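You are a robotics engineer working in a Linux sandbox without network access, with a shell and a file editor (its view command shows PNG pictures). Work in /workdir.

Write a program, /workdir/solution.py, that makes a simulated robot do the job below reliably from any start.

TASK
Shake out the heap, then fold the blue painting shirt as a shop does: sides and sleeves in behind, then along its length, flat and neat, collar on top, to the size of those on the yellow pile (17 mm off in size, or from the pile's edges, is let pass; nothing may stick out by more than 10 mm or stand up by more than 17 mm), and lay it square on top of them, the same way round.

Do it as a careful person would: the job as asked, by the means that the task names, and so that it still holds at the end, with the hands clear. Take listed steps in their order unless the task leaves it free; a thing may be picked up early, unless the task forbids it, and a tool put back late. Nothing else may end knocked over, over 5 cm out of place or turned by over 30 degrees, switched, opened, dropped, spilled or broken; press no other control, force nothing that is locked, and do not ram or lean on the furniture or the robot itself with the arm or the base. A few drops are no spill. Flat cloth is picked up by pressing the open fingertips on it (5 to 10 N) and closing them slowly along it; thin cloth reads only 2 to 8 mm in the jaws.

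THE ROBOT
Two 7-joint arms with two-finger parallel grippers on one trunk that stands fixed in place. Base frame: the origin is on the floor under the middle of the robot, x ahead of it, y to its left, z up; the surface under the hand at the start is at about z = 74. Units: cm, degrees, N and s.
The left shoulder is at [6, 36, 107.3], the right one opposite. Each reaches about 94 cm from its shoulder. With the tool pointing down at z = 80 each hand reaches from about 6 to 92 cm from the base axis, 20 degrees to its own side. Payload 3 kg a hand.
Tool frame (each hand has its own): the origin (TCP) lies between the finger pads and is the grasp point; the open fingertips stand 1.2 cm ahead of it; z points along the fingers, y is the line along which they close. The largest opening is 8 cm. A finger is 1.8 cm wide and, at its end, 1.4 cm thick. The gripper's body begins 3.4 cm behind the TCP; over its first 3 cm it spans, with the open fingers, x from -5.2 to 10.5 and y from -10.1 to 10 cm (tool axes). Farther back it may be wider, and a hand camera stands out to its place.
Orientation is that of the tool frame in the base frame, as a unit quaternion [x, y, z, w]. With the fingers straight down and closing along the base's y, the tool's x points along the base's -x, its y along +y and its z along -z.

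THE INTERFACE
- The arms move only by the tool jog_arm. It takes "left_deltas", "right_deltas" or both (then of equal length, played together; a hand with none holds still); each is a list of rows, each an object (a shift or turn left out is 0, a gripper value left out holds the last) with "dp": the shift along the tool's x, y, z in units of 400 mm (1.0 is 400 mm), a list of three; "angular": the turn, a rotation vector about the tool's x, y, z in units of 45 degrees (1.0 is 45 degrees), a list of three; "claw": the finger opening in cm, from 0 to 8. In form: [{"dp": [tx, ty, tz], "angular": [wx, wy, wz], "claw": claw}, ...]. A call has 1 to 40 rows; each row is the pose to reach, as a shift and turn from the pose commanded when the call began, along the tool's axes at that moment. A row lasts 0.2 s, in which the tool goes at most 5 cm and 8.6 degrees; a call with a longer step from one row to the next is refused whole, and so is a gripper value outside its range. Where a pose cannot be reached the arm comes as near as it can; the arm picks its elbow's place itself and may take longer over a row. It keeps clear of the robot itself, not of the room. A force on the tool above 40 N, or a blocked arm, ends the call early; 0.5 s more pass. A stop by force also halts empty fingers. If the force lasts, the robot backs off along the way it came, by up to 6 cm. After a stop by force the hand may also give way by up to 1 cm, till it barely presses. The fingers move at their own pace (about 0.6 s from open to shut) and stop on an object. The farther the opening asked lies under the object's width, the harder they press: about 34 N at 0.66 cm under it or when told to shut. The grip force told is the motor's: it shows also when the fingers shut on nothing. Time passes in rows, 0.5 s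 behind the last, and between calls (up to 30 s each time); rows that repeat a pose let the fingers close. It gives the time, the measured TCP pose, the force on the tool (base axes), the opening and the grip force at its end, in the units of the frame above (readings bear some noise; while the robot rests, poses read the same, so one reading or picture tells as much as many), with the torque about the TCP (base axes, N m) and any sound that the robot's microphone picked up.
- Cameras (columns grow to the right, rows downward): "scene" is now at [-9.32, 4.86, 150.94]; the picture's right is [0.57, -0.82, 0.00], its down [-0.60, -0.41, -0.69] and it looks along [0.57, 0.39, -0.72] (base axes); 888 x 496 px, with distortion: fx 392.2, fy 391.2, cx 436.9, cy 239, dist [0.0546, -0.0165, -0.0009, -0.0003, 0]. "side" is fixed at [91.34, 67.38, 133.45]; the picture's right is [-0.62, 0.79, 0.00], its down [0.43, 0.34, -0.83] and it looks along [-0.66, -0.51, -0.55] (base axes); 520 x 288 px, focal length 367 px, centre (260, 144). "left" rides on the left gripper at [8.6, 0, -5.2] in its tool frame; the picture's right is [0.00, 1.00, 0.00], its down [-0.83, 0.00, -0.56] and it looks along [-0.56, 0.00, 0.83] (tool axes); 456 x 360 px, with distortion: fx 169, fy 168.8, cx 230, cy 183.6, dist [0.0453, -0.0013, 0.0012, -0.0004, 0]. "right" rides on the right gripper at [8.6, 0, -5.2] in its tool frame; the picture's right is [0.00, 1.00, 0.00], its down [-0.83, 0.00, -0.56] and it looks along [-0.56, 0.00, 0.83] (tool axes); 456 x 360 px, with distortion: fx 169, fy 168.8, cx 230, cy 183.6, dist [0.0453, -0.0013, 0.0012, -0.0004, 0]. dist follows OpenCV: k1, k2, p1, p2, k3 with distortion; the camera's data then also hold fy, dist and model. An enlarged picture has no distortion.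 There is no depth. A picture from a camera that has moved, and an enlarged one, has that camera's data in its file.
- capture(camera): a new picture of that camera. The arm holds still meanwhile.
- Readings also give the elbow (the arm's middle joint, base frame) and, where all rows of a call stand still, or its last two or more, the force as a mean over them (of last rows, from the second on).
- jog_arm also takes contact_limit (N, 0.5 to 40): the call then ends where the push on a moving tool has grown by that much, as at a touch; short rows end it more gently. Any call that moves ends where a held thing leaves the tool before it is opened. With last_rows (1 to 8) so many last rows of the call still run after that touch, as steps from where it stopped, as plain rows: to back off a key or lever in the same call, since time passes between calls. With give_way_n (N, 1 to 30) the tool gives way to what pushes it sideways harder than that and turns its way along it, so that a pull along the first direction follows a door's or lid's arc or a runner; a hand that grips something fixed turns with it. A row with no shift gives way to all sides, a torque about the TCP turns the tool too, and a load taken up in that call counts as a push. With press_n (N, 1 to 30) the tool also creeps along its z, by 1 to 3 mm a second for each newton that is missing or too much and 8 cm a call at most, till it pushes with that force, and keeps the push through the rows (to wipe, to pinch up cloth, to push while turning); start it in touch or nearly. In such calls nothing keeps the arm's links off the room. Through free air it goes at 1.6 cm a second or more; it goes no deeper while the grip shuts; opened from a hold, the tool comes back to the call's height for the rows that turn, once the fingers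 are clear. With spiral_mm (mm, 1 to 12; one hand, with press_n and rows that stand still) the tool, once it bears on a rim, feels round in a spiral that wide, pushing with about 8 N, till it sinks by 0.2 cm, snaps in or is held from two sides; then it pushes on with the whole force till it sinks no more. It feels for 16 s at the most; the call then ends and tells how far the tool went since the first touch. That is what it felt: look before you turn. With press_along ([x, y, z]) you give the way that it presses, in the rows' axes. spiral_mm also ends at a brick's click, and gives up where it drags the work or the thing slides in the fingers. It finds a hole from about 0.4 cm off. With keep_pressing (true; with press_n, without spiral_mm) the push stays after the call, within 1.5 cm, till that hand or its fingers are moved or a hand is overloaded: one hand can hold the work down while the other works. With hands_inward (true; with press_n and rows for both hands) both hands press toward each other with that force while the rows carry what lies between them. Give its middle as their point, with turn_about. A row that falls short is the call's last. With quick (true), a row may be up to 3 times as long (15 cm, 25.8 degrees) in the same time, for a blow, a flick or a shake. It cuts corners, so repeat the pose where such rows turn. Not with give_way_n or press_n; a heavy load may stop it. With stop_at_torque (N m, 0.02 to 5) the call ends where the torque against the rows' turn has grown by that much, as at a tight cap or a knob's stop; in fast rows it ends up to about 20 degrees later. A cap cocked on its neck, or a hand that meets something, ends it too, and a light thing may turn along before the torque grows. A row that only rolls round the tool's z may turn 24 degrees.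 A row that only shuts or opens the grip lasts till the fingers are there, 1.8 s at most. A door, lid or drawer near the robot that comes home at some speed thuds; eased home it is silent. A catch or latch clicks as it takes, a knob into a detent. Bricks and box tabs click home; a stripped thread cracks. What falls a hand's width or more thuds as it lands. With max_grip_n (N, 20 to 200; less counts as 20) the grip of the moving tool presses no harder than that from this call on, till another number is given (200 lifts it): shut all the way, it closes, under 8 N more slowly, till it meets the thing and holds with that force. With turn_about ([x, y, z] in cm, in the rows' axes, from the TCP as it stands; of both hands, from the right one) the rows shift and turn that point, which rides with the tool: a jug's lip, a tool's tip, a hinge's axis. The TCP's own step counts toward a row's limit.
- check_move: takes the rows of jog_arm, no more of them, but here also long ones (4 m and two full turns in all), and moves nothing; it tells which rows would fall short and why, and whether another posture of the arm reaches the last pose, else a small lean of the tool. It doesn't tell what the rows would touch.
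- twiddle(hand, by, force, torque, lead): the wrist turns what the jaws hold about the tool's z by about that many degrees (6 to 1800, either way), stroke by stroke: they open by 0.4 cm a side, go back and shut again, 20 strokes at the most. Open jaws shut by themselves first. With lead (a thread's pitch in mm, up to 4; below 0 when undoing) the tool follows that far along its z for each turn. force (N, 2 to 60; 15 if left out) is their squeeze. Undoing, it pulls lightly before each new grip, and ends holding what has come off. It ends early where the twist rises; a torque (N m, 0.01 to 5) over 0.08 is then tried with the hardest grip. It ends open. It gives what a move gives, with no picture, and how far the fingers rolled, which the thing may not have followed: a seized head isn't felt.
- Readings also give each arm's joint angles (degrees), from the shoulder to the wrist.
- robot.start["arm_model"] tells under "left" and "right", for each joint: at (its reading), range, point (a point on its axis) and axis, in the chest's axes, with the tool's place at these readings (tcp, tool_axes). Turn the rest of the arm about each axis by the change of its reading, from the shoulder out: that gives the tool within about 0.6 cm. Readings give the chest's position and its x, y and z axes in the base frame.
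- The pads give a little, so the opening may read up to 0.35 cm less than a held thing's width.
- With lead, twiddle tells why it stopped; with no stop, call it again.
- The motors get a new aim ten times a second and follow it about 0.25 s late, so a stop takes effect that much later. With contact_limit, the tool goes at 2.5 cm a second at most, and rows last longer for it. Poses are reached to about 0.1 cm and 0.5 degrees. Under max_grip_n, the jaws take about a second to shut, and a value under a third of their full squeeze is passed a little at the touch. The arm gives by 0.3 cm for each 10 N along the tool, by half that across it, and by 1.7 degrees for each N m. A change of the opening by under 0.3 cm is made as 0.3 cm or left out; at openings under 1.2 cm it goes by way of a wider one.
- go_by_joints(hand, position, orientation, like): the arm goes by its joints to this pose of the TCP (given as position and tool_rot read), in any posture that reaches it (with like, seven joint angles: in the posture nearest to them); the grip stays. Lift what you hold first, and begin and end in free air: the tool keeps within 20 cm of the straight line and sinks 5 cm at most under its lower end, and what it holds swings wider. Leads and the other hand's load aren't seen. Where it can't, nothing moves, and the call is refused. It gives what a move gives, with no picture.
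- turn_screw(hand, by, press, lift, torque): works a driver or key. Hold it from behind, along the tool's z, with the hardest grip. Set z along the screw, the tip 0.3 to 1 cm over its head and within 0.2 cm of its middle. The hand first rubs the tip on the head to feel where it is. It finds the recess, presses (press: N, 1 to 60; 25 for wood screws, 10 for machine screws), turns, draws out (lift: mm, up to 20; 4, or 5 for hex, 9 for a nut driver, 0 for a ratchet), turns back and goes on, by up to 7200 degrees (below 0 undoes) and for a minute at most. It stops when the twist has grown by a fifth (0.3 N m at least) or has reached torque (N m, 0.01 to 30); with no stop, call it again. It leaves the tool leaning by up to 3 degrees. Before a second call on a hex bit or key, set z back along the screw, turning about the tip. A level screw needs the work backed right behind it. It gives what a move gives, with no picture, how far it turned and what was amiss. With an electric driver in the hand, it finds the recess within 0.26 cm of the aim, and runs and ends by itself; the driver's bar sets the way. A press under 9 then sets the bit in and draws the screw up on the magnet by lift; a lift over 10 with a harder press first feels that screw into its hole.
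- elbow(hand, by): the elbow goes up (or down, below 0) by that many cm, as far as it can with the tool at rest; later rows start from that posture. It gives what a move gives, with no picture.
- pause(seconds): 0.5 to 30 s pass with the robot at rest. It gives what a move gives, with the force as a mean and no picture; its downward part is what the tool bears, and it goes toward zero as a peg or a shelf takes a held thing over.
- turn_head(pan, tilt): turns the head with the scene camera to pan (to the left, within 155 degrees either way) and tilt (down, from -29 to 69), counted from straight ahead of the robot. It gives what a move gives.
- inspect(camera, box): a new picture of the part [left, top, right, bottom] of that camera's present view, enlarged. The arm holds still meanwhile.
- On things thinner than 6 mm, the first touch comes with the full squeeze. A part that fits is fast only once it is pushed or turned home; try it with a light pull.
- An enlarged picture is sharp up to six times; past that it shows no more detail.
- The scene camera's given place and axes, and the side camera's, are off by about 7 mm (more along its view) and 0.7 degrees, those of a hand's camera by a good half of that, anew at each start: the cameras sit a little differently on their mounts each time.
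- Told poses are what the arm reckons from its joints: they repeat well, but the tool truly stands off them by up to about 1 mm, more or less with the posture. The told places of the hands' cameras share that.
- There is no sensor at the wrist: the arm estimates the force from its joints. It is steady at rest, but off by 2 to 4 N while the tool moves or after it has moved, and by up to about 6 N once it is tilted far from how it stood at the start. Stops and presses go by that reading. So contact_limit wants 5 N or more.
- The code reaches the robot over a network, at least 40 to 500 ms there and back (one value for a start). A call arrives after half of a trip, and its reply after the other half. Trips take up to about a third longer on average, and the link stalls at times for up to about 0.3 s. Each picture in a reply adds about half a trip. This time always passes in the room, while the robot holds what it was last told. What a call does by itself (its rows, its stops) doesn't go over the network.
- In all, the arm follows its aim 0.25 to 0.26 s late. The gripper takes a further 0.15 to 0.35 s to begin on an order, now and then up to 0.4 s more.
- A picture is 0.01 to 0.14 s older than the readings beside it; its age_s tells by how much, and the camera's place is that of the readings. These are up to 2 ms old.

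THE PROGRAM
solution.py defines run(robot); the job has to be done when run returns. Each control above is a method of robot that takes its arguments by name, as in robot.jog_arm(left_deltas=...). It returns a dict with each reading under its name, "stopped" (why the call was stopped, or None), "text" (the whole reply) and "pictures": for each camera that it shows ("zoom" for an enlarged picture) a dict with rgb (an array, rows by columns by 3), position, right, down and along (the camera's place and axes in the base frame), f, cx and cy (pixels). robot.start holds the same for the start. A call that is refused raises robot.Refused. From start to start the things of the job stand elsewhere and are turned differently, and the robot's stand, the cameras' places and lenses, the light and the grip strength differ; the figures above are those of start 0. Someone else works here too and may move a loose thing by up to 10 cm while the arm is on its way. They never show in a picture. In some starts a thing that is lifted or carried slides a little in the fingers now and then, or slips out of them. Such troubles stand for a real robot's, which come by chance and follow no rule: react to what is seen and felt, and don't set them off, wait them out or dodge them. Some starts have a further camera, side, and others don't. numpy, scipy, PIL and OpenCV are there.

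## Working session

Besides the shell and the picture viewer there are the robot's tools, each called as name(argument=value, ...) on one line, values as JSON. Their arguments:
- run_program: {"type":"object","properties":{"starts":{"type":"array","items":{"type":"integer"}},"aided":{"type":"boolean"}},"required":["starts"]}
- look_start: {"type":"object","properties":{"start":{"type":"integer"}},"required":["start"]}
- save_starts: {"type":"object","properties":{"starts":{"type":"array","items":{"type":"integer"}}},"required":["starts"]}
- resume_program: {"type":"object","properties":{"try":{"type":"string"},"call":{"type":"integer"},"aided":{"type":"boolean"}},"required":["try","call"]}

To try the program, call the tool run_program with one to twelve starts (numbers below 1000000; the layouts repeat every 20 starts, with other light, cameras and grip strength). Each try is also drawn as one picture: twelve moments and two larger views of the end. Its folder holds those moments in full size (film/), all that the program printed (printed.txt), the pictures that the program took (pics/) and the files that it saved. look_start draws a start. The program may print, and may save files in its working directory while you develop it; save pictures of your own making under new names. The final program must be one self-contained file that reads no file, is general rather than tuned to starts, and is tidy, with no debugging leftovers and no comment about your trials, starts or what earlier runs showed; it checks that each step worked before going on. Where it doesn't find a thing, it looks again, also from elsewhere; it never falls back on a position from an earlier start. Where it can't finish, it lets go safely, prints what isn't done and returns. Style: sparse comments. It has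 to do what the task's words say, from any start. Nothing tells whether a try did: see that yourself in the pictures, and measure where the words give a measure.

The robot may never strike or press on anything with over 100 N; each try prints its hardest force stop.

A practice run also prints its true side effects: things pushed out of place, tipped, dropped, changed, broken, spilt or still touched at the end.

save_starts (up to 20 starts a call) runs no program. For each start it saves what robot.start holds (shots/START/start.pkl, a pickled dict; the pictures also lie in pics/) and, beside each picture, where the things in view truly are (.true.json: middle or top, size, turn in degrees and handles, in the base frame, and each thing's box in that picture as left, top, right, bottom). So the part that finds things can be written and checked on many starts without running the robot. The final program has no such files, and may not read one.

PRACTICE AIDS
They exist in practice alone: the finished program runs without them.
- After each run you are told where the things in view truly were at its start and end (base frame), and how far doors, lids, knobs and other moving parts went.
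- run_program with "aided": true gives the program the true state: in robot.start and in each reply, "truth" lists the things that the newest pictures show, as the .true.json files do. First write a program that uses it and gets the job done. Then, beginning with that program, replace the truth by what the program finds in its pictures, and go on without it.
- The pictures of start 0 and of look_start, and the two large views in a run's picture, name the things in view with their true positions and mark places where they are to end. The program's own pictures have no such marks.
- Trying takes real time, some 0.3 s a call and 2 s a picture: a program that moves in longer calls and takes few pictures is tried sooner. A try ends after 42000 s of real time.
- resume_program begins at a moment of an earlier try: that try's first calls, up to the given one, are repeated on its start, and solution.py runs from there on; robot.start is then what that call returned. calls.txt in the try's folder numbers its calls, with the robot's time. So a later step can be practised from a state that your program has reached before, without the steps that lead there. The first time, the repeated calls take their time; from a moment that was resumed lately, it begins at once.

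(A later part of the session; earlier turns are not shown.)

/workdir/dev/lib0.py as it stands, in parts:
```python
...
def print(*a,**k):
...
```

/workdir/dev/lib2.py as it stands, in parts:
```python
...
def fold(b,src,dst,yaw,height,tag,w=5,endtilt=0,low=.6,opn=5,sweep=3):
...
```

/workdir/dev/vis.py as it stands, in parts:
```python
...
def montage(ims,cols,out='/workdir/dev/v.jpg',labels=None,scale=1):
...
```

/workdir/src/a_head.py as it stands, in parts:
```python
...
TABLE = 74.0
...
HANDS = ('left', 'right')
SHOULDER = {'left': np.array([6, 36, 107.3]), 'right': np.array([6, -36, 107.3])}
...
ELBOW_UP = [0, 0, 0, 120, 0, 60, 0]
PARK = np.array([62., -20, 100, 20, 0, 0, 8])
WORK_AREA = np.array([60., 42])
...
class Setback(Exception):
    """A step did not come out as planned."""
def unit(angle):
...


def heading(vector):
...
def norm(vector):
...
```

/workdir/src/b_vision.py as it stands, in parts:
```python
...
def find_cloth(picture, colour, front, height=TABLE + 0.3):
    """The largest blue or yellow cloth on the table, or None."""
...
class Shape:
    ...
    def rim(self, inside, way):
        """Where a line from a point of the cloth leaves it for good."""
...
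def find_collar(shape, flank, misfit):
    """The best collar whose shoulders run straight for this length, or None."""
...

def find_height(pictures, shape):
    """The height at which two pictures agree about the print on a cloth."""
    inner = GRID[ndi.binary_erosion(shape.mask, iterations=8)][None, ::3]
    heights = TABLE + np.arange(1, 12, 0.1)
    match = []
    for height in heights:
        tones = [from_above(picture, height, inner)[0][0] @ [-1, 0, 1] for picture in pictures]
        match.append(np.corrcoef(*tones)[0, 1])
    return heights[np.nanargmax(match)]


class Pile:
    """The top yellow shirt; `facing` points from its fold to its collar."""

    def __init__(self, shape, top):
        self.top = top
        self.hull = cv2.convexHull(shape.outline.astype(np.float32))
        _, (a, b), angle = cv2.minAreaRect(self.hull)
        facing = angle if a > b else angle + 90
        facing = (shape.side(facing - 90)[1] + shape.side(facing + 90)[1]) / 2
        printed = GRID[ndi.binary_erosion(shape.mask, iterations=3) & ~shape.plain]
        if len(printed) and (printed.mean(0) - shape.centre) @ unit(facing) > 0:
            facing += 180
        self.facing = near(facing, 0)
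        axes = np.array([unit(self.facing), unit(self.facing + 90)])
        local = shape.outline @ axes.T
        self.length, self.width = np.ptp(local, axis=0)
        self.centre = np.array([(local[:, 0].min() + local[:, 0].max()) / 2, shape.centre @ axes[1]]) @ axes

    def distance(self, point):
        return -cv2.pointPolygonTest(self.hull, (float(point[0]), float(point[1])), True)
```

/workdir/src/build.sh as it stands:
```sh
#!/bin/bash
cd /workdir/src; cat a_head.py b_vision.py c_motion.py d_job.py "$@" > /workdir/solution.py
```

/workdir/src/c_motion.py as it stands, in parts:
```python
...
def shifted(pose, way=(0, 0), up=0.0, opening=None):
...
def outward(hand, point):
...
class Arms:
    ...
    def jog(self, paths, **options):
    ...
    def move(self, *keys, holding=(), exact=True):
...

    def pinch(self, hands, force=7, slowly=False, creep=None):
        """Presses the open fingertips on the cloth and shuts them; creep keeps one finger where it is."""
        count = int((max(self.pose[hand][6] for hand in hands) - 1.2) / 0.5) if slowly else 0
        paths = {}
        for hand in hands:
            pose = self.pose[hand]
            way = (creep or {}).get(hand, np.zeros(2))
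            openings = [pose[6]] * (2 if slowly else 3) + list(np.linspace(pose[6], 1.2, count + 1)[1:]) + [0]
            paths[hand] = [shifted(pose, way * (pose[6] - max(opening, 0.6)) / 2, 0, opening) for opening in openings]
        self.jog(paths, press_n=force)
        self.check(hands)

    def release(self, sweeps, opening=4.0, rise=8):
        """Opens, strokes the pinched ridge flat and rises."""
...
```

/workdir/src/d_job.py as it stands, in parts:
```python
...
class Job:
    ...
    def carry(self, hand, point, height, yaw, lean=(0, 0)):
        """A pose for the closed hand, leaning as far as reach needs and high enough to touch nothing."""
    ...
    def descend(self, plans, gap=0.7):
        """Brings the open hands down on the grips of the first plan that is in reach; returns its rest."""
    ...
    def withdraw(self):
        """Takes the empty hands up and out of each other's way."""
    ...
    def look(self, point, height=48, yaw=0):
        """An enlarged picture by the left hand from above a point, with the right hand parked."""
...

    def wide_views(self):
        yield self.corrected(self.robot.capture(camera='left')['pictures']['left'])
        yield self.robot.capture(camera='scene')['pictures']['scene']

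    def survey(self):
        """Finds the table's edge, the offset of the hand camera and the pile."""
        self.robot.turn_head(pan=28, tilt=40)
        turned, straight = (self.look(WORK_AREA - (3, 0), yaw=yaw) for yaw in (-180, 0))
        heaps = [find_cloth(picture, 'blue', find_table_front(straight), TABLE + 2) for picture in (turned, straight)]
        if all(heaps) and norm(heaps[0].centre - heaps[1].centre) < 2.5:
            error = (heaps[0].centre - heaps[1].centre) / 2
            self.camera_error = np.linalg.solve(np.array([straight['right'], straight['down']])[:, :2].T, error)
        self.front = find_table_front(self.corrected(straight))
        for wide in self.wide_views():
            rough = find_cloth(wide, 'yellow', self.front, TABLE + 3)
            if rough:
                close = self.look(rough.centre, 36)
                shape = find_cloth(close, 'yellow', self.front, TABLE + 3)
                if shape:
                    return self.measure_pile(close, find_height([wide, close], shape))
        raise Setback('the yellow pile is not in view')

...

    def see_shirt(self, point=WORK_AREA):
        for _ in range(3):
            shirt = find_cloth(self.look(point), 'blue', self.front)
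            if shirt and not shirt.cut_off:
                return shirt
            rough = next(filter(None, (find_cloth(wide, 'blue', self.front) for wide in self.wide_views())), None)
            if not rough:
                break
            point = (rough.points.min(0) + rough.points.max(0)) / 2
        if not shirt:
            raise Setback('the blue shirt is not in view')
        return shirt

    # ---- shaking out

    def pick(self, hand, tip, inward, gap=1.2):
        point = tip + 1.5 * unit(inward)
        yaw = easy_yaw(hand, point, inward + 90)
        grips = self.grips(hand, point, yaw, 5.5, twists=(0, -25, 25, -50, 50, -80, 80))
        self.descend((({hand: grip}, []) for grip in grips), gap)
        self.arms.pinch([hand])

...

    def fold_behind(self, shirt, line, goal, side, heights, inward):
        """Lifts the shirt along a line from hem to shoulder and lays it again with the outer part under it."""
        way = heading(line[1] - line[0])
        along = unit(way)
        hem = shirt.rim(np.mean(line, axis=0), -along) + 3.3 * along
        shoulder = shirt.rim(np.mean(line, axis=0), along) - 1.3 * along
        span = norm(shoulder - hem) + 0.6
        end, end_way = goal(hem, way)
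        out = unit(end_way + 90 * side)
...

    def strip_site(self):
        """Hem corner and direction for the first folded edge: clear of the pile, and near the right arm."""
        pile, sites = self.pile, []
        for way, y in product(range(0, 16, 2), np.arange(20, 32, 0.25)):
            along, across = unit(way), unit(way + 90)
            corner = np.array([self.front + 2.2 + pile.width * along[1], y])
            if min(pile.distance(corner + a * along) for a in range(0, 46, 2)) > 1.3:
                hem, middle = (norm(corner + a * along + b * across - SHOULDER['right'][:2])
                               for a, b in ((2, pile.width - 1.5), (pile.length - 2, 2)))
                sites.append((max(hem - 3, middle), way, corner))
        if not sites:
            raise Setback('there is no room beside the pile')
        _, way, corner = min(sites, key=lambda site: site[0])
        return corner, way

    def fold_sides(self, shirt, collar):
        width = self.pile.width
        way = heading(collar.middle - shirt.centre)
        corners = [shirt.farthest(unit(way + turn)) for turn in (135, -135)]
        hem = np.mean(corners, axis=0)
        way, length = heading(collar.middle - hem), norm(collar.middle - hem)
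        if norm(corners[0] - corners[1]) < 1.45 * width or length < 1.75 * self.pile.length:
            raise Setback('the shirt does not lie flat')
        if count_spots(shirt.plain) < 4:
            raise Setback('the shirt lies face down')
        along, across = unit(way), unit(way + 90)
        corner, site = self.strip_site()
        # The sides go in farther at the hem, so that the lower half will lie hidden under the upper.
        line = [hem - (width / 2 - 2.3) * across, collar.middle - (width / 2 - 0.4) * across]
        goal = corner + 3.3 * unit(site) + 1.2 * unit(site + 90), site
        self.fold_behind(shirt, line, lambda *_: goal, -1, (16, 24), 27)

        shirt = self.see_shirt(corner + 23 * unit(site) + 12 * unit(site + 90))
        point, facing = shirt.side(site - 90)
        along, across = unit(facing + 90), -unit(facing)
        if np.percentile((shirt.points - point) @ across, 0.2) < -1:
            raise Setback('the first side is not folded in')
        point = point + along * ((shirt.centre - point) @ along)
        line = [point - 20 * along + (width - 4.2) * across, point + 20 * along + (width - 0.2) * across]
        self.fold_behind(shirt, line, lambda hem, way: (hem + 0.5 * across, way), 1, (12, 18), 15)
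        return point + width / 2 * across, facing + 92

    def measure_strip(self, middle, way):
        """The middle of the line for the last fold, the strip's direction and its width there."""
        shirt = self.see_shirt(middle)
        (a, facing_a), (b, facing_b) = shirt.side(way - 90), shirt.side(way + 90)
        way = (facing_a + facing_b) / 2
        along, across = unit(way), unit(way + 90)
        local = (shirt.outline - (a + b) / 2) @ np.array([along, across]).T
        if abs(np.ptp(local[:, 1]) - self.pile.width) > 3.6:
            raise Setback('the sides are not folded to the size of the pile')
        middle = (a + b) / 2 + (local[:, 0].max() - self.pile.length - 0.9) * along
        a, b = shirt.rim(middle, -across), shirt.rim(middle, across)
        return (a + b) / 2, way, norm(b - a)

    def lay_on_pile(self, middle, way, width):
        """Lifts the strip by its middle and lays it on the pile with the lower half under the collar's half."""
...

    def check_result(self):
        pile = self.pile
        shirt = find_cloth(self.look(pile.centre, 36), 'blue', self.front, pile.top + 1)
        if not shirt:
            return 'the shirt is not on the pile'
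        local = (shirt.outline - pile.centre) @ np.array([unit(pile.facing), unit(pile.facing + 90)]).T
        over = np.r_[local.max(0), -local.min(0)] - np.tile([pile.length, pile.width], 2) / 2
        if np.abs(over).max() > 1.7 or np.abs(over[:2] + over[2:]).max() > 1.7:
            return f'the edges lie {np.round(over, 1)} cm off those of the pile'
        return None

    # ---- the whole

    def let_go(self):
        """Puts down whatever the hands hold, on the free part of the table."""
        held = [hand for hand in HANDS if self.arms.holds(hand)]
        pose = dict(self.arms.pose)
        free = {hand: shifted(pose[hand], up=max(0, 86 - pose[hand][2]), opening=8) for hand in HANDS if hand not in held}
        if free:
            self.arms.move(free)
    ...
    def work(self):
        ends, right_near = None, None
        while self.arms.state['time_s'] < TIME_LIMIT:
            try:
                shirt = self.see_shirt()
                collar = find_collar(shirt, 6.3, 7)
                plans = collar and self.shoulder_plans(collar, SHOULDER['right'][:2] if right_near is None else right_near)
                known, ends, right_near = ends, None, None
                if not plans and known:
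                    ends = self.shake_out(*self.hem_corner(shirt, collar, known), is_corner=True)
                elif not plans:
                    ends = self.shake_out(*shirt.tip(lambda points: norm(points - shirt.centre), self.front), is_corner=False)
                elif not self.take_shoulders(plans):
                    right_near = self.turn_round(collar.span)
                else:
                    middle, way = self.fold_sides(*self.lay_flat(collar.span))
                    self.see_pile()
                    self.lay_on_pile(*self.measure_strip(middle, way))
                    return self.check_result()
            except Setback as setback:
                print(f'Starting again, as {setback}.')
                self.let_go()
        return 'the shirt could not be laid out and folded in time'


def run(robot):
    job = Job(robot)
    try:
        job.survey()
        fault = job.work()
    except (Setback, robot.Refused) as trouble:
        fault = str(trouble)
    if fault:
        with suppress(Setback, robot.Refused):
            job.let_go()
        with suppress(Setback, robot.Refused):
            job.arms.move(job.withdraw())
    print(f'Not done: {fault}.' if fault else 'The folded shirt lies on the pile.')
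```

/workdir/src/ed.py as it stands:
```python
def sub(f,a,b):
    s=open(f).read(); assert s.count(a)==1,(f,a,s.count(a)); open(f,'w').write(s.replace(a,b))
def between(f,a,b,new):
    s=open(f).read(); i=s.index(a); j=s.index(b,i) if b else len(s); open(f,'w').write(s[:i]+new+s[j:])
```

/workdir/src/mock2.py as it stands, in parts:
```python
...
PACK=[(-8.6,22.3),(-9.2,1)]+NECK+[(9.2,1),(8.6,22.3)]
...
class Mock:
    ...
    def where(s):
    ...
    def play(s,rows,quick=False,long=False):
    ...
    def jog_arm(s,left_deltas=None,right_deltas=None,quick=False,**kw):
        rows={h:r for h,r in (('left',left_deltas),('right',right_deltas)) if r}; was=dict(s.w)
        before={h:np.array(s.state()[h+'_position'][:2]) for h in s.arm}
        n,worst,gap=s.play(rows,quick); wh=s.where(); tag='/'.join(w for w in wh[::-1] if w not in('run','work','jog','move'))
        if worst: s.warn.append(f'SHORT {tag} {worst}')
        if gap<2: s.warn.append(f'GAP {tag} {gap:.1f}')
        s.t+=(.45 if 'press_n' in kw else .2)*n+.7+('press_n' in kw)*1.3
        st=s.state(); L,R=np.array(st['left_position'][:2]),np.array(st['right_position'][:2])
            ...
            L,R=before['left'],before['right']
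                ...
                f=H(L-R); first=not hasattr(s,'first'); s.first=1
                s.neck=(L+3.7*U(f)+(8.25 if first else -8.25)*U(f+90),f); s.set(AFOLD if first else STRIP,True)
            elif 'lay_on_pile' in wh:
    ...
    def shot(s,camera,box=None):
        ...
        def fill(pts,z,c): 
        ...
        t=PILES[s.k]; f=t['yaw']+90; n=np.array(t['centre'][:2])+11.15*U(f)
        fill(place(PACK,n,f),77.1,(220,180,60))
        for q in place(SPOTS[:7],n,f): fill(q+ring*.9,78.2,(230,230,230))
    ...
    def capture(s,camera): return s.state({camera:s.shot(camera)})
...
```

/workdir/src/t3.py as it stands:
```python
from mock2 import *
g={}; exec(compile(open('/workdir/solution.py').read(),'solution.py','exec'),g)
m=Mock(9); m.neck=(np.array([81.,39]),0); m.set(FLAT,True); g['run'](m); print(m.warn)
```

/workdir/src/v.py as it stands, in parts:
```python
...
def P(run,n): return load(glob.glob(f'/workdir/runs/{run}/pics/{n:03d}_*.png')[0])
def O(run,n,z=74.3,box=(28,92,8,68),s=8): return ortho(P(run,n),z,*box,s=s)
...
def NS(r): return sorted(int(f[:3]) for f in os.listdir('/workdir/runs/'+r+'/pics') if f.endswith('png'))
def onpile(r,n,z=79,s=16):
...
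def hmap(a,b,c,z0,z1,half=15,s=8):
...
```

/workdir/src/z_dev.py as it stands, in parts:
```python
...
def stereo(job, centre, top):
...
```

```bash
cd /workdir/src; python3 - <<'E'
from ed import *
f='d_job.py'
between(f,'    def fold_behind','    def strip_site','''    def fold_behind(self, shirt, line, side, heights, swings, goal=None):
        """Lifts the shirt along a line from hem to shoulder and lays it again with the outer part under it."""
        way = heading(line[1] - line[0])
        along, inward = unit(way), unit(way - 90 * side)
        hem, shoulder = (shirt.rim(np.mean(line, axis=0), sign * along) - 1.5 * sign * along for sign in (-1, 1))
        span = norm(shoulder - hem) + 0.4
        end, end_way = goal or (hem - 0.3 * inward, way)
        back = unit(end_way - 90 * side)

        def hold(point, way, lifts, swings, twist, lean, roll=0):
            right = point + (2.2 + swings[0]) * back
            left = point + span * unit(way) + (1.7 + swings[1]) * back
            left += (right - left) * (1 - span / np.hypot(norm(left - right), lifts[1] - lifts[0]))
            return {'right': self.carry('right', right, TABLE + lifts[0], way + twist,
                                        lean * unit(way + twist) + roll * back),
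                    'left': self.carry('left', left, TABLE + lifts[1], way)}

        def plans():
            for right, left in product(self.grips('right', hem, way, 5, 8, (0, 15, 30))[:3],
                                       self.grips('left', shoulder, way, 4, 0, (0, -15))[:1]):
                hand = right[3] - way, norm(right[4:6])
                yield {'right': right, 'left': left}, [
                    hold(hem, way, (3, 3), (0.5, 0.5), *hand),
                    hold((hem + end) / 2, (way + end_way) / 2, 0.75 * np.array(heights), np.array(swings) / 2, *hand),
                    hold(end, end_way, heights, swings, *hand, 15),
                    dict(hold(end, end_way, (4, 5), (6, 7), *hand, 15), step=3),
                    dict(hold(end, end_way, (1.2, 1.3), (0, 0), *hand), step=2)]

        rest = self.descend(plans())
        self.arms.pinch(HANDS, 10, slowly=True, creep=inward)
        self.arms.move(*rest, holding=HANDS)
        self.arms.release({'left': -2.5 * back, 'right': -3 * back}, 3.5)

''')
between(f,'        # The sides go in farther','    def measure_strip','''        line = [hem - (width / 2 - 0.3) * across, collar.middle - width / 2 * across]
        self.fold_behind(shirt, line, -1, (14, 23), (18, 25), (corner + 1.5 * unit(site), site))

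        shirt = self.see_shirt(corner + 23 * unit(site) + 12 * unit(site + 90))
        point, facing = shirt.side(site - 90)
        along, across = unit(facing + 90), -unit(facing)
        if np.percentile((shirt.points - point) @ across, 0.2) < -1:
            raise Setback('the first side is not folded in')
        point = point + along * ((shirt.centre - point) @ along)
        line = [point - 20 * along + (width - 0.6) * across, point + 20 * along + width * across]
        self.fold_behind(shirt, line, 1, (13, 18), (13, 15))
        return point + width / 2 * across, facing + 90

''')
sub(f,'''        width = self.pile.width
        way = heading(collar.middle - shirt.centre)''','''        # The strip spreads a little when it is lifted for the last fold.
        width = self.pile.width - 1.2
        way = heading(collar.middle - shirt.centre)''')
sub(f,'< 1.45 * width or','< 1.55 * width or')
sub(f,'''        if abs(np.ptp(local[:, 1]) - self.pile.width) > 3.6:''','''        if not -2.4 < np.ptp(local[:, 1]) - self.pile.width < 1.5:''')
between(f,'        for wide in self.wide_views():\n            rough = find_cloth(wide, \'yellow\'','    def see_shirt','''        self.see_pile()

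    def see_pile(self):
        top = self.pile.top if self.pile else TABLE + 4
        centre = self.pile.centre if self.pile else None
        for _ in range(3):
            if centre is None:
                centre = self.search('yellow', top)
            picture = self.look(centre, 36)
            shape = find_cloth(picture, 'yellow', self.front, top - 2)
            centre = shape and shape.centre
            if shape and not shape.cut_off:
                top = self.pile.top if self.pile else self.feel_height(centre)
                self.pile = Pile(find_cloth(picture, 'yellow', self.front, top - 2) or shape, top)
                return
        raise Setback('the yellow pile is not in view')

    def feel_height(self, point):
        above = shifted(self.carry('left', point, TABLE + 9, 0), opening=3)
        self.arms.move({'left': above})
        self.arms.jog({'left': [above] * 16}, press_n=6)
        return self.arms.pose['left'][2] - (above[2] - TABLE - 9)

    def search(self, colour, height=TABLE + 0.3):
        """The rough place of a cloth from wide pictures, taken from elsewhere if need be."""
        for point in (None, WORK_AREA - (0, 25), WORK_AREA + (5, 20)):
            if point is not None:
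                self.look(point)
            for camera in ('left', 'scene'):
                shape = find_cloth(self.robot.capture(camera=camera)['pictures'][camera], colour, self.front, height)
                if shape:
                    return (shape.points.min(0) + shape.points.max(0)) / 2
        raise Setback(f'the {colour} cloth is not in view')

''')
between(f,'    def see_shirt','    # ---- shaking out','''    def see_shirt(self, point=WORK_AREA):
        for _ in range(3):
            shirt = find_cloth(self.look(point), 'blue', self.front)
            if shirt and not shirt.cut_off:
                break
            point = self.search('blue')
        if not shirt:
            raise Setback('the blue shirt is not in view')
        return shirt

''')
between(f,'    def wide_views','    def survey','')
sub(f,'''        grips = self.grips(hand, point, yaw, 5.5, twists=(0, -25, 25, -50, 50, -80, 80))''','''        # Close to the shoulder an upright hand would be in line with the forearm.
        tilt = np.clip(2.5 * (43 - norm(point - SHOULDER[hand][:2])), 0, 22) * np.sign(unit(yaw) @ unit(outward(hand, point)))
        grips = self.grips(hand, point, yaw, 5.5, tilt, (0, -25, 25, -50, 50, -80, 80))''')
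between(f,'    def check_result','    # ---- the whole','''    def pat(self):
        keys = []
        for place in ((-2, 4.5), (2, 4.5), (6, 4.5), (4.5, 0), (6, -4.5), (2, -4.5), (-2, -4.5), (-8, -4.5), (0, 0), (-8, 4.5)):
            pose = shifted(self.carry('left', self.pile.at(*place), self.pile.top + 1, self.pile.facing), opening=3)
            keys += [{'left': shifted(pose, up=up)} for up in (4, 0, 0, 4)]
        self.arms.move(self.withdraw(), {'left': shifted(keys[0]['left'], up=6), 'right': PARK})
        self.arms.move(*keys)

    def nudge(self, place, side):
        """Pushes a side of the folded shirt in where it hangs over the pile."""
        pile = self.pile
        course = ((4.5, 6, 4.6), (4.5, -0.5, 4), (1.3, -0.5, 1), (1, 0.3, 0.5), (-0.2, 0.3, 0.6), (-0.2, 0.3, 1), (2, 0.5, 2), (3, 6, 4))
        self.arms.move(*({'left': shifted(self.carry('left', pile.at(place, side * (pile.width / 2 + out)), pile.top + up,
                                                     pile.facing - 90), opening=3), 'step': step} for out, up, step in course))

    def see_result(self):
        """The outline of the folded shirt along and across the pile."""
        pile = self.pile
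        shirt = find_cloth(self.look(pile.centre, 36), 'blue', self.front, pile.top + 1)
        if not shirt:
            raise Setback('the shirt is not on the pile')
        return (shirt.outline - pile.centre) @ np.array([unit(pile.facing), unit(pile.facing + 90)]).T

    def square_up(self):
        pile = self.pile
        self.pat()
        for attempt in range(3):
            outline = self.see_result()
            over = np.r_[outline.max(0), -outline.min(0)] - np.tile([pile.length, pile.width], 2) / 2
            print('over', np.round(over, 1))
            sides = [side for side, beyond in ((1, over[1]), (-1, over[3])) if 0.8 < beyond < 3.2]
            if attempt == 2 or not sides:
                break
            for side in sides:
                bulge = outline[side * outline[:, 1] > np.max(side * outline[:, 1]) - 0.5]
                self.nudge(np.clip(np.median(bulge[:, 0]), -8, 8), side)
        if np.abs(over).max() > 1.7 or np.abs(over[:2] + over[2:]).max() > 1.7:
            return f'the edges lie {np.round(over, 1)} cm off those of the pile'
        return None

''')
sub(f,'return self.check_result()','return self.square_up()')
f='b_vision.py'
between(f,'def find_height','class Pile','')
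sub(f,'''    def distance(self, point):''','''    def at(self, along, across):
        return self.centre + along * unit(self.facing) + across * unit(self.facing + 90)

    def distance(self, point):''')
f='c_motion.py'
sub(f,'creep=None):','creep=np.zeros(2)):')
sub(f,'''            way = (creep or {}).get(hand, np.zeros(2))\n''','')
sub(f,'shifted(pose, way * (pose[6]','shifted(pose, creep * (pose[6]')
sub('a_head.py','[62., -20, 100, 20','[60., -28, 100, 20')
f='mock2.py'
sub(f,"        n,worst,gap=s.play(rows,quick); wh=s.where();","        if 'feel_height' in s.where() and 'press_n' in kw: rows={'left':[{'dp':[0,0,4.8/40]}]}\n        n,worst,gap=s.play(rows,quick); wh=s.where();")
sub(f,"(8.25 if first else -8.25)","(7.5 if first else -7.5)")
sub(f,"fill(place(PACK,n,f),77.1,","fill(place(PACK,n,f),76.2,")
E
./build.sh; python3 mock2.py vg 9
```

```text
== start 9
   6.1 survey/<genexpr>/look                         n=22 gap=24 [ 47.2  43.  112.9] [ 56.9 -22.6 102.2]
   7.8 survey/<genexpr>/look                         n=5 gap=49 [ 50.6  42.  114.3] [ 60. -28. 100.]
  12.8 survey/<genexpr>/look                         n=20 gap=52 [ 60.   42.  114.3] [ 60. -28. 100.]
  14.9 survey/<genexpr>/look                         n=7 gap=52 [ 63.4  42.  114.3] [ 60. -28. 100.]
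  18.0 survey/see_pile/look                          n=9 gap=22 [ 70.5   9.8 102.3] [ 60. -28. 100.]
  19.8 survey/see_pile/feel_height                   n=4 gap=21 [68.4  7.3 84.2] [ 60. -28. 100.]
  22.2 survey/see_pile/feel_height                   n=1 gap=22 [68.4  7.3 79.4] [ 60. -28. 100.]
  25.6 see_shirt/look                                n=13 gap=18 [ 66.4  42.  114.3] [ 60. -28. 100.]
  29.0 shake_out/pick/descend                        n=12 gap=45 [47.1 31.  77.6] [ 60. -28. 100.]
  32.8 shake_out/pick/pinch                          n=4 gap=47 [47.1 31.  77.6] [ 60. -28. 100.]
  36.2 shake_out/trail                               n=14 gap=40 [ 41.9  24.  132.4] [ 60. -28. 100.]
  38.5 shake_out/trail/shake                         n=8 gap=38 [ 41.9  24.  132.4] [ 60. -28. 100.]
  43.4 shake_out/trail                               n=21 gap=40 [63.6 71.  78.2] [ 60. -28. 100.]
  45.1 shake_out/release                             n=5 gap=58 [63.6 71.  86.2] [ 60. -28. 100.]
  47.9 shake_out/see_shirt/look                      n=10 gap=57 [ 63.4  47.  114.3] [ 60. -28. 100.]
  51.2 shake_out/pick/descend                        n=12 gap=43 [43.1 27.6 76.8] [ 60. -28. 100.]
  55.0 shake_out/pick/pinch                          n=4 gap=46 [43.1 27.6 76.8] [ 60. -28. 100.]
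  58.5 shake_out/trail                               n=14 gap=39 [ 41.9  24.  132.4] [ 60. -28. 100.]
  60.8 shake_out/trail/shake                         n=8 gap=38 [ 41.9  24.  132.4] [ 60. -28. 100.]
  66.5 shake_out/trail                               n=25 gap=18 [63.6 71.  78.2] [ 44.1  20.  100. ]
  70.5 shake_out/pick/descend                        n=15 gap=16 [63.6 71.  78.2] [43.9 27.4 76.7]
  74.3 shake_out/pick/pinch                          n=4 gap=19 [63.6 71.  78.2] [43.9 27.4 76.7]
  79.2 shake_out/lay_diagonal                        n=21 gap=19 [ 56.7  67.1 117.2] [ 52.   22.8 117.3]
  81.2 shake_out/lay_diagonal/shake                  n=6 gap=23 [ 56.7  67.1 117.2] [ 52.   22.8 117.3]
  85.2 shake_out/lay_diagonal                        n=17 gap=20 [42.7 71.1 77.2] [38.  26.8 77.4]
  87.0 shake_out/lay_diagonal/release                n=5 gap=19 [42.7 71.1 85.2] [38.  26.8 85.4]
  90.5 see_shirt/look                                n=14 gap=22 [ 66.4  42.  114.3] [ 60. -28. 100.]
  96.2 take_shoulders/descend                        n=24 gap=8 [67.8 45.4 76.3] [51.3 29.  76.3]
 100.0 take_shoulders/pinch                          n=4 gap=8 [67.8 45.4 76.3] [51.3 29.  76.3]
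 103.3 take_shoulders                                n=13 gap=9 [ 57.3  47.6 122.3] [ 54.   24.7 122.6]
 105.2 take_shoulders/shake                          n=6 gap=16 [ 57.3  47.6 122.3] [ 54.   24.7 122.6]
 111.0 lay_flat                                      n=24 gap=10 [66.4 46.5 77.2] [65.1 23.3 78.6]
 112.8 lay_flat/release                              n=5 gap=18 [66.4 46.5 82.2] [65.1 23.3 83.8]
 117.0 lay_flat/see_shirt/look                       n=18 gap=22 [ 66.4  38.  114.3] [ 60. -28. 100.]
 121.0 lay_flat/tug/descend                          n=15 gap=47 [68.2 34.8 76.2] [ 60. -28. 100.]
 124.8 lay_flat/tug/pinch                            n=4 gap=48 [68.2 34.8 76.2] [ 60. -28. 100.]
 126.5 lay_flat/tug                                  n=5 gap=48 [79.7 34.8 75.9] [ 60. -28. 100.]
 128.2 lay_flat/tug/release                          n=5 gap=47 [79.7 34.8 81.9] [ 60. -28. 100.]
 132.3 lay_flat/see_shirt/look                       n=17 gap=48 [ 66.4  38.  114.3] [ 60. -28. 100.]
 137.3 fold_sides/fold_behind/descend                n=20 gap=3 [78.  26.1 76.2] [39.6 28.5 76.3]
 143.8 fold_sides/fold_behind/pinch                  n=10 gap=2 [78.1 27.8 76.2] [39.8 30.7 76.3]
 148.8 fold_sides/fold_behind                        n=21 gap=2 [76.9 21.7 76.5] [38.2 22.2 76.5]
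 150.4 fold_sides/fold_behind/release                n=5 gap=2 [76.9 19.2 84.5] [38.2 19.2 84.5]
 153.5 fold_sides/see_shirt/look                     n=12 gap=5 [ 66.2  32.  114.3] [ 60. -28. 100.]
 158.9 fold_sides/fold_behind/descend                n=22 gap=3 [77.2 37.3 76.2] [38.3 37.3 76.3]
 165.4 fold_sides/fold_behind/pinch                  n=10 gap=3 [77.2 35.6 76.2] [38.3 35.1 76.3]
 169.3 fold_sides/fold_behind                        n=16 gap=-1 [77.6 35.9 76.5] [38.5 35.4 76.6]
 171.0 fold_sides/fold_behind/release                n=5 gap=-0 [77.6 38.4 84.5] [38.5 38.4 84.6]
 174.9 see_pile/look                                 n=16 gap=1 [ 70.    9.3 102.3] [ 60. -28. 100.]
 177.3 measure_strip/see_shirt/look                  n=7 gap=21 [ 64.6  28.8 114.3] [ 60. -28. 100.]
 182.6 lay_on_pile/descend                           n=21 gap=6 [57.9 33.9 76.4] [58.1 22.7 76.3]
 191.3 lay_on_pile/pinch                             n=15 gap=6 [57.9 33.9 76.4] [58.1 22.7 76.3]
 195.2 lay_on_pile                                   n=16 gap=6 [ 80.7   9.6 105.1] [ 77.6  -1.2 105.1]
 198.7 lay_on_pile                                   n=14 gap=4 [61.1 15.2 81.5] [58.1  4.4 81.5]
 200.4 lay_on_pile                                   n=5 gap=4 [57.3 16.3 90.5] [54.2  5.5 90.5]
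 204.7 square_up/pat                                 n=18 gap=10 [67.9 12.1 90.4] [ 60. -28. 100.]
 213.4 square_up/pat                                 n=40 gap=17 [68.6  7.2 80.4] [ 60. -28. 100.]
 215.3 square_up/pat                                 n=6 gap=22 [62.2 13.7 84.4] [ 60. -28. 100.]
 217.6 square_up/see_result/look                     n=8 gap=21 [ 70.    9.3 102.3] [ 60. -28. 100.]
over [-0.3 -0.   0.3 -0.1]
The folded shirt lies on the pile.
   time 218 checks 8
    GAP fold_sides/fold_behind 1.6
    GAP fold_sides/fold_behind -0.6
    GAP fold_sides/fold_behind/release -0.2
    GAP see_pile/look 0.8
```

```bash
cd /workdir/src; python3 - <<'E'
from ed import *
f='d_job.py'
sub(f,'''            for right, left in product(self.grips('right', hem, way, 5, 8, (0, 15, 30))[:3],
                                       self.grips('left', shoulder, way, 4, 0, (0, -15))[:1]):''','''            for right, left, roll in product(self.grips('right', hem, way, 5, 8, (0, 15, 30))[:3],
                                             self.grips('left', shoulder, way, 4, 0, (0, -15))[:1], (15, 15 - 30 * side)):''')
sub(f,"hold(end, end_way, heights, swings, *hand, 15),","hold(end, end_way, heights, swings, *hand, roll),")
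sub(f,"(6, 7), *hand, 15), step=3)","(6, 7), *hand, roll), step=3)")
E
cat > y_back.py <<'E'

SNAP = {'fold_behind': ['right'], 'lay_on_pile': ['scene', 'left']}


def stage(robot):
    global count_spots
    count_spots = lambda cloth: 9
    job = Job(robot)
    job.front, job.camera_error = 34.6, np.array([-0.07, 0.07])
    job.see_pile()
    p = job.pile
    print('pile', p.centre, p.facing, p.length, p.width, p.top)
    shirt = job.see_shirt(WORK_AREA - (0, 4))
    collar = find_collar(shirt, 0, 16)
    print('collar', collar.middle, collar.facing, collar.misfit)
    middle, way = job.fold_sides(shirt, collar)
    strip = job.measure_strip(middle, way)
    print('strip', strip)
    job.lay_on_pile(*strip)
    job.see_result()
    print(job.square_up())
    stereo(job, p.centre, p.top + 2)
E
./build.sh z_dev.py y_back.py; python3 t3.py | tail -12 | cut -c1-200
```

```text
#38 t=86.7 r=3 square_up/pat | l [68.3,11.7,90.4] w3.00 F[0,0,0] q[8,-5,49] | r [60.0,-28.0,100.0] w8.00 F[0,0,0] q[-30,3,52] 
#39 t=95.4 r=3 square_up/pat | l [69.0,6.8,80.4] w3.00 F[0,0,0] q[2,-2,43] | r [60.0,-28.0,100.0] w8.00 F[0,0,0] q[-30,3,52] 
#40 t=97.3 r=3 square_up/pat | l [62.5,13.4,84.4] w3.00 F[0,0,0] q[2,-1,37] | r [60.0,-28.0,100.0] w8.00 F[0,0,0] q[-30,3,52] 
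#41 t=99.6 r=3 square_up/see_result/look | l [70.3,9.0,102.3] w8.00 F[0,0,0] q[1,6,97] | r [60.0,-28.0,100.0] w8.00 F[0,0,0] q[-23,2,52] 
  #42 inspect left square_up/see_result/look
over [-0.  -0.3 -0.1  0.2]
None
#43 t=101.2 r=3 stereo | l [71.1,1.2,102.7] w8.00 F[0,0,0] q[4,3,102] | r [60.0,-28.0,100.0] w8.00 F[0,0,0] q[-21,2,52] 
  #44 inspect left stereo
#45 t=103.0 r=3 stereo | l [71.9,12.8,103.0] w8.00 F[0,0,0] q[2,4,92] | r [60.0,-28.0,100.0] w8.00 F[0,0,0] q[-19,2,51] 
  #46 inspect left stereo
['GAP stage/fold_sides/fold_behind/call -0.7', 'GAP stage/fold_sides/fold_behind/release/call -0.4', 'GAP stage/measure_strip/see_shirt/look/call 0.7', "SHORT stage/stereo/call {'left': (0.9, 0.8, 2, 
```

resume_program(try="007_start9", call=62, aided=true)

```text
start 9: the program ran to its end; ended at 207 s after 46 calls; force stops 0; side effects: none; picture: runs/022_start9/film.png
truly, at the start (base frame, cm): blue painting shirt middle [56.6, 37.8, 77.0], its own corners (two of the hem, then the upper outer ends) [[63.7, 38.6, 74.2], [58.2, 37.9, 74.1], [53.0, 47.9, 74.1], [62.6, 30.2, 74.1]], the middle of its top edge [48.0, 40.4, 74.4], 20% lying open; folded yellow painting shirt middle [68.7, 7.2, 77.1], turned -106.0 degrees
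truly, at the end (base frame, cm): blue painting shirt middle [67.0, 8.0, 79.7], its own corners (two of the hem, then the upper outer ends) [[72.1, 4.8, 78.6], [76.0, 10.2, 78.6], [72.6, 5.3, 78.8], [70.5, 6.5, 79.7]], the middle of its top edge [78.1, 5.0, 78.6], 27% lying open; grey paint pan middle [60.5, -29.9, 74.7], turned -91.0 degrees; pink paint pan middle [60.5, -24.7, 74.7], turned -93.0 degrees; blue paint pan middle [54.0, -29.9, 74.7], turned -94.0 degrees; beige paint pan middle [54.0, -24.7, 74.7], turned -87.0 degrees; black paint pan middle [67.0, -29.9, 74.7], turned -88.0 degrees; yellow paint pan middle [67.0, -24.7, 74.7], turned -90.0 degrees; teal paint pan middle [60.5, -19.5, 74.7], turned -86.0 degrees; orange paint pan middle [54.0, -19.5, 74.7], turned -89.0 degrees; brown paint pan middle [67.0, -19.5, 74.7], turned -92.0 degrees; folded yellow painting shirt middle [69.1, 7.0, 77.1], turned -106.0 degrees; red paint pan middle [73.5, -29.9, 74.7], turned -94.0 degrees; green paint pan middle [73.5, -24.7, 74.7], turned -87.0 degrees; folded yellow painting shirt middle [69.9, 7.1, 75.0], turned -109.0 degrees; purple paint pan middle [73.5, -19.5, 74.7], turned -89.0 degrees; keeper bar middle [54.0, -47.5, 75.3], turned -90.0 degrees
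/pinch | l [59.1,33.3,75.8] w0.73 F[-3,2,10] q[15,26,25] | r [58.8,25.2,75.8] w0.79 F[-2,0,9] q[22,-19,40] 
#27 t=177.5 r=995 lay_on_pile | l [80.3,8.6,106.0] w0.72 F[-2,1,0] q[20,8,41] | r [77.9,0.2,105.6] w0.76 F[-2,2,0] q[15,-22,36] 
  #28 snap scene
  #29 snap left
#30 t=181.3 r=1132 lay_on_pile | l [61.4,14.0,82.4] w0.72 F[-1,0,0] q[43,11,-22] | r [58.8,5.6,82.8] w0.76 F[-2,1,0] q[-37,-60,-2] 
  #31 snap scene
  #32 snap left
#33 t=183.3 r=1204 lay_on_pile | l [57.6,15.1,91.4] w3.01 F[-1,2,2] q[59,8,-15] | r [54.9,6.6,91.7] w2.95 F[-3,-1,2] q[-35,-58,8] 
  #34 snap scene
  #35 snap left
#36 t=188.6 r=1223 see_result/look | l [70.3,9.4,102.4] w8.00 F[-1,0,2] q[22,-7,96] | r [60.0,-28.0,100.0] w8.00 F[-1,0,0] q[-18,2,52] 
  #37 inspect left see_result/look
     truth corners=[[55.6,3.2,80.8],[74.1,-3.5,79.0],[80.8,11.3,80.2],[60.2,18.0,79.2]] own_corners=[[71.9,4.8,78.8],[75.3,10.0,78.6],[72.2,5.2,79.0],[70.3,6.5,80.2]] neck=[77.3,4.8,78.4] top_z=83.4
#38 t=190.7 r=1229 square_up/pat | l [68.1,12.2,91.6] w2.95 F[-1,2,0] q[22,-15,52] | r [60.0,-28.0,100.0] w8.00 F[-1,0,0] q[-18,2,52] 
#39 t=199.3 r=1423 square_up/pat | l [68.8,7.3,81.6] w2.95 F[0,1,2] q[20,-20,46] | r [60.0,-27.9,100.0] w8.00 F[0,0,1] q[-18,2,52] 
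#40 t=201.2 r=1471 square_up/pat | l [62.3,13.7,85.5] w2.95 F[-2,1,0] q[22,-17,39] | r [60.0,-27.9,100.0] w8.00 F[-1,-1,1] q[-17,2,52] 
#41 t=203.4 r=1477 square_up/see_result/look | l [70.2,9.4,102.3] w8.00 F[-3,1,0] q[22,-8,96] | r [60.0,-28.0,100.1] w8.00 F[-1,-1,0] q[-17,2,52] 
  #42 inspect left square_up/see_result/look
     truth corners=[[55.6,2.9,80.4],[74.3,-3.6,79.0],[81.0,12.2,80.0],[59.8,17.9,80.0]] own_corners=[[72.1,4.8,78.6],[76.0,10.2,78.6],[72.6,5.3,78.8],[70.5,6.5,79.7]] neck=[78.1,5.0,78.6] top_z=82.3
over [-0.7 -0.   1.  -0. ]
None
#43 t=205.3 r=1484 stereo | l [71.3,3.7,103.5] w8.00 F[-2,0,1] q[18,-8,109] | r [60.0,-28.0,99.9] w8.00 F[-1,0,0] q[-18,2,51] 
  #44 inspect left stereo
     truth corners=[[55.6,2.9,80.4],[74.3,-3.6,79.0],[81.0,12.2,80.0],[59.8,17.9,80.0]] own_corners=[[72.1,4.8,78.6],[76.0,10.2,78.6],[72.6,5.3,78.8],[70.5,6.5,79.7]] neck=[78.1,5.0,78.6] top_z=82.3
#45 t=206.8 r=1489 stereo | l [71.8,13.2,104.2] w8.00 F[-1,0,0] q[17,-6,93] | r [60.0,-28.0,99.9] w8.00 F[-1,-1,1] q[-17,2,52] 
  #46 inspect left stereo
     truth corners=[[55.6,2.9,80.4],[74.3,-3.6,79.0],[81.0,12.2,80.0],[59.8,17.9,80.0]] own_corners=[[72.1,4.8,78.6],[76.0,10.2,78.6],[72.6,5.3,78.8],[70.5,6.5,79.7]] neck=[78.1,5.0,78.6] top_z=82.3
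```

```bash
cd /workdir/src; cut -c1-200 ../runs/022_start9/printed.txt | head -52; python3 - <<'E'
from v import *
r='022_start9'; n=NS(r); print(n)
import os; print(sorted(f for f in os.listdir('/workdir/runs/'+r+'/pics') if f.endswith('png')))
E
```

```text
  #1 capture left see_pile/search
     truth corners=[[37.8,25.0,74.4],[76.7,24.1,75.5],[77.6,53.0,74.6],[39.8,55.4,74.6]] own_corners=[[38.1,25.9,75.2],[40.0,54.4,75.0],[69.5,51.2,74.1],[67.9,28.9,76.1]] neck=[80.3,37.6,74.7] top_z=7
#2 t=113.5 r=10 see_pile/look | l [70.5,10.4,102.2] w8.00 F[-2,0,0] q[14,-3,96] | r [60.0,-28.0,100.0] w8.00 F[-1,-2,0] q[21,-2,52] 
  #3 inspect left see_pile/look
     truth corners=[[37.8,25.0,74.4],[76.7,24.1,75.5],[77.6,53.0,74.6],[39.8,55.4,74.6]] own_corners=[[38.1,25.9,75.2],[40.0,54.4,75.0],[69.5,51.2,74.1],[67.9,28.9,76.1]] neck=[80.3,37.6,74.7] top_z=7
#4 t=115.4 r=16 see_pile/feel_height | l [68.8,7.1,84.3] w2.97 F[1,2,-1] q[13,-12,47] | r [60.0,-28.0,100.0] w8.00 F[-1,-1,1] q[21,-2,52] 
#5 t=119.2 r=26 see_pile/feel_height | l [68.8,7.3,80.6] w2.97 F[0,2,0] q[12,-12,43] | r [60.0,-28.0,100.0] w8.00 F[-1,-1,1] q[21,-2,52] 
pile [68.84591584  7.261985  ] -16.314209 22.12149553052339 18.455833073886065 79.39
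#6 t=123.1 r=37 see_shirt/look | l [66.5,38.0,114.3] w8.00 F[-2,0,2] q[7,-3,102] | r [60.0,-28.2,100.0] w8.00 F[1,0,1] q[21,-2,52] 
  #7 inspect left see_shirt/look
     truth corners=[[37.8,25.0,74.4],[76.7,24.1,75.5],[77.6,53.0,74.6],[39.8,55.4,74.6]] own_corners=[[38.1,25.9,75.2],[40.0,54.4,75.0],[69.5,51.2,74.1],[67.9,28.9,76.1]] neck=[80.3,37.6,74.7] top_z=7
collar [81.75561027 37.90444348] -3.9666590340158905 5.8964603359510415
#9 t=129.1 r=81 fold_sides/fold_behind/descend | l [78.0,29.4,76.2] w4.00 F[0,0,0] q[7,-8,46] | r [38.6,32.2,76.6] w4.99 F[-2,-1,1] q[20,-33,50] 
#10 t=132.2 r=189 fold_sides/fold_behind/pinch | l [78.4,31.0,75.5] w0.40 F[-2,-3,11] q[7,-8,45] | r [39.1,34.4,75.5] w0.26 F[-1,-4,10] q[20,-32,54] 
#11 t=137.7 r=370 fold_sides/fold_behind | l [77.7,22.0,75.9] w0.40 F[-1,1,3] q[6,-7,46] | r [38.1,22.2,75.9] w0.26 F[-2,0,0] q[18,-36,35] 
  #12 snap right
#13 t=140.5 r=416 fold_sides/fold_behind/release | l [77.8,19.4,83.8] w3.49 F[-1,1,0] q[7,-6,53] | r [38.1,19.2,83.9] w3.55 F[-1,0,0] q[22,-33,38] 
#14 t=143.6 r=424 fold_sides/see_shirt/look | l [66.2,32.0,114.3] w8.00 F[-2,1,1] q[6,-1,102] | r [60.1,-27.9,100.2] w8.00 F[-2,1,1] q[16,-2,52] 
  #15 inspect left fold_sides/see_shirt/look
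     truth corners=[[38.7,45.3,74.5],[38.5,21.8,75.2],[78.9,20.6,74.9],[75.2,47.9,74.5]] own_corners=[[39.3,29.2,74.2],[39.0,44.5,75.2],[69.8,50.4,74.2],[73.1,29.2,74.5]] neck=[80.5,28.7,74.5] top_z=7
#17 t=149.1 r=451 fold_sides/fold_behind/descend | l [79.0,37.3,76.4] w4.00 F[-1,0,1] q[5,-6,46] | r [39.4,38.6,76.3] w4.99 F[-1,0,2] q[13,-36,51] 
#18 t=151.7 r=513 fold_sides/fold_behind/pinch | l [79.1,35.7,75.5] w0.40 F[0,3,10] q[5,-6,45] | r [39.8,36.7,75.6] w0.39 F[-1,2,8] q[12,-38,46] 
#19 t=155.5 r=603 fold_sides/fold_behind | l [79.1,35.6,76.0] w0.40 F[0,-1,1] q[5,-5,46] | r [39.6,36.6,76.1] w0.38 F[0,-2,3] q[12,-36,46] 
  #20 snap right
#21 t=158.0 r=658 fold_sides/fold_behind/release | l [79.3,38.1,83.9] w3.49 F[-1,1,2] q[5,-5,52] | r [39.8,39.5,84.0] w3.48 F[-2,0,1] q[13,-33,57] 
#22 t=161.8 r=668 measure_strip/see_shirt/look | l [66.6,29.7,114.4] w7.96 F[-2,1,1] q[7,-1,102] | r [59.9,-28.0,100.1] w8.00 F[-1,0,0] q[11,0,51] 
  #23 inspect left measure_strip/see_shirt/look
     truth corners=[[38.1,22.9,75.3],[79.5,21.7,74.8],[80.4,36.8,76.4],[40.5,39.8,75.3]] own_corners=[[39.1,29.9,74.2],[39.5,34.9,74.1],[73.8,29.6,74.5],[72.9,30.9,74.1]] neck=[80.5,29.5,74.3] top_z=7
strip (array([58.84667209, 29.30322077]), np.float32(-3.1715736), np.float64(16.299999971387656))
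#25 t=167.0 r=696 lay_on_pile/descend | l [59.0,33.6,76.4] w7.17 F[-1,1,1] q[15,26,26] | r [58.7,24.9,76.1] w7.20 F[-1,0,2] q[22,-19,40] 
#26 t=173.6 r=878 lay_on_pile/pinch | l [59.1,33.3,75.8] w0.73 F[-3,2,10] q[15,26,25] | r [58.8,25.2,75.8] w0.79 F[-2,0,9] q[22,-19,40] 
#27 t=177.5 r=995 lay_on_pile | l [80.3,8.6,106.0] w0.72 F[-2,1,0] q[20,8,41] | r [77.9,0.2,105.6] w0.76 F[-2,2,0] q[15,-22,36] 
  #28 snap scene
  #29 snap left
#30 t=181.3 r=1132 lay_on_pile | l [61.4,14.0,82.4] w0.72 F[-1,0,0] q[43,11,-22] | r [58.8,5.6,82.8] w0.76 F[-2,1,0] q[-37,-60,-2] 
  #31 snap scene
  #32 snap left
#33 t=183.3 r=1204 lay_on_pile | l [57.6,15.1,91.4] w3.01 F[-1,2,2] q[59,8,-15] | r [54.9,6.6,91.7] w2.95 F[-3,-1,2] q[-35,-58,8] 
  #34 snap scene
  #35 snap left
#36 t=188.6 r=1223 see_result/look | l [70.3,9.4,102.4] w8.00 F[-1,0,2] q[22,-7,96] | r [60.0,-28.0,100.0] w8.00 F[-1,0,0] q[-18,2,52] 
  #37 inspect left see_result/look
     truth corners=[[55.6,3.2,80.8],[74.1,-3.5,79.0],[80.8,11.3,80.2],[60.2,18.0,79.2]] own_corners=[[71.9,4.8,78.8],[75.3,10.0,78.6],[72.2,5.2,79.0],[70.3,6.5,80.2]] neck=[77.3,4.8,78.4] top_z=83.4
#38 t=190.7 r=1229 square_up/pat | l [68.1,12.2,91.6] w2.95 F[-1,2,0] q[22,-15,52] | r [60.0,-28.0,100.0] w8.00 F[-1,0,0] q[-18,2,52] 
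#39 t=199.3 r=1423 square_up/pat | l [68.8,7.3,81.6] w2.95 F[0,1,2] q[20,-20,46] | r [60.0,-27.9,100.0] w8.00 F[0,0,1] q[-18,2,52] 
#40 t=201.2 r=1471 square_up/pat | l [62.3,13.7,85.5] w2.95 F[-2,1,0] q[22,-17,39] | r [60.0,-27.9,100.0] w8.00 F[-1,-1,1] q[-17,2,52] 
#41 t=203.4 r=1477 square_up/see_result/look | l [70.2,9.4,102.3] w8.00 F[-3,1,0] q[22,-8,96] | r [60.0,-28.0,100.1] w8.00 F[-1,-1,0] q[-17,2,52] 
  #42 inspect left square_up/see_result/look
     truth corners=[[55.6,2.9,80.4],[74.3,-3.6,79.0],[81.0,12.2,80.0],[59.8,17.9,80.0]] own_corners=[[72.1,4.8,78.6],[76.0,10.2,78.6],[72.6,5.3,78.8],[70.5,6.5,79.7]] neck=[78.1,5.0,78.6] top_z=82.3
over [-0.7 -0.   1.  -0. ]
None
#43 t=205.3 r=1484 stereo | l [71.3,3.7,103.5] w8.00 F[-2,0,1] q[18,-8,109] | r [60.0,-28.0,99.9] w8.00 F[-1,0,0] q[-18,2,51] 
[83, 84, 86, 91, 98, 101, 107, 111, 118, 119, 121, 122, 124, 125, 127, 133, 135, 137]
['083_zoom.png', '084_left.png', '086_zoom.png', '091_zoom.png', '098_right.png', '101_zoom.png', '107_right.png', '111_zoom.png', '118_scene.png', '119_left.png', '121_scene.png', '122_left.png', '124_scene.png', '125_left.png', '127_zoom.png', '133_zoom.png', '135_zoom.png', '137_zoom.png']
```

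```bash
cd /workdir/src; python3 - <<'E'
from v import *
r='022_start9'
B=(30,86,8,64)
h,H=hmap(P(r,135),P(r,137),(69,7),78.2,83.2)
ims=[P(r,98)['rgb'],O(r,101,box=B,s=8),O(r,111,box=B,s=8),P(r,118)['rgb'][40:440,330:830],P(r,119)['rgb'],onpile(r,127,s=14),onpile(r,133,s=14),h]
montage(ims,4)
E
```

```text
(no output)
```

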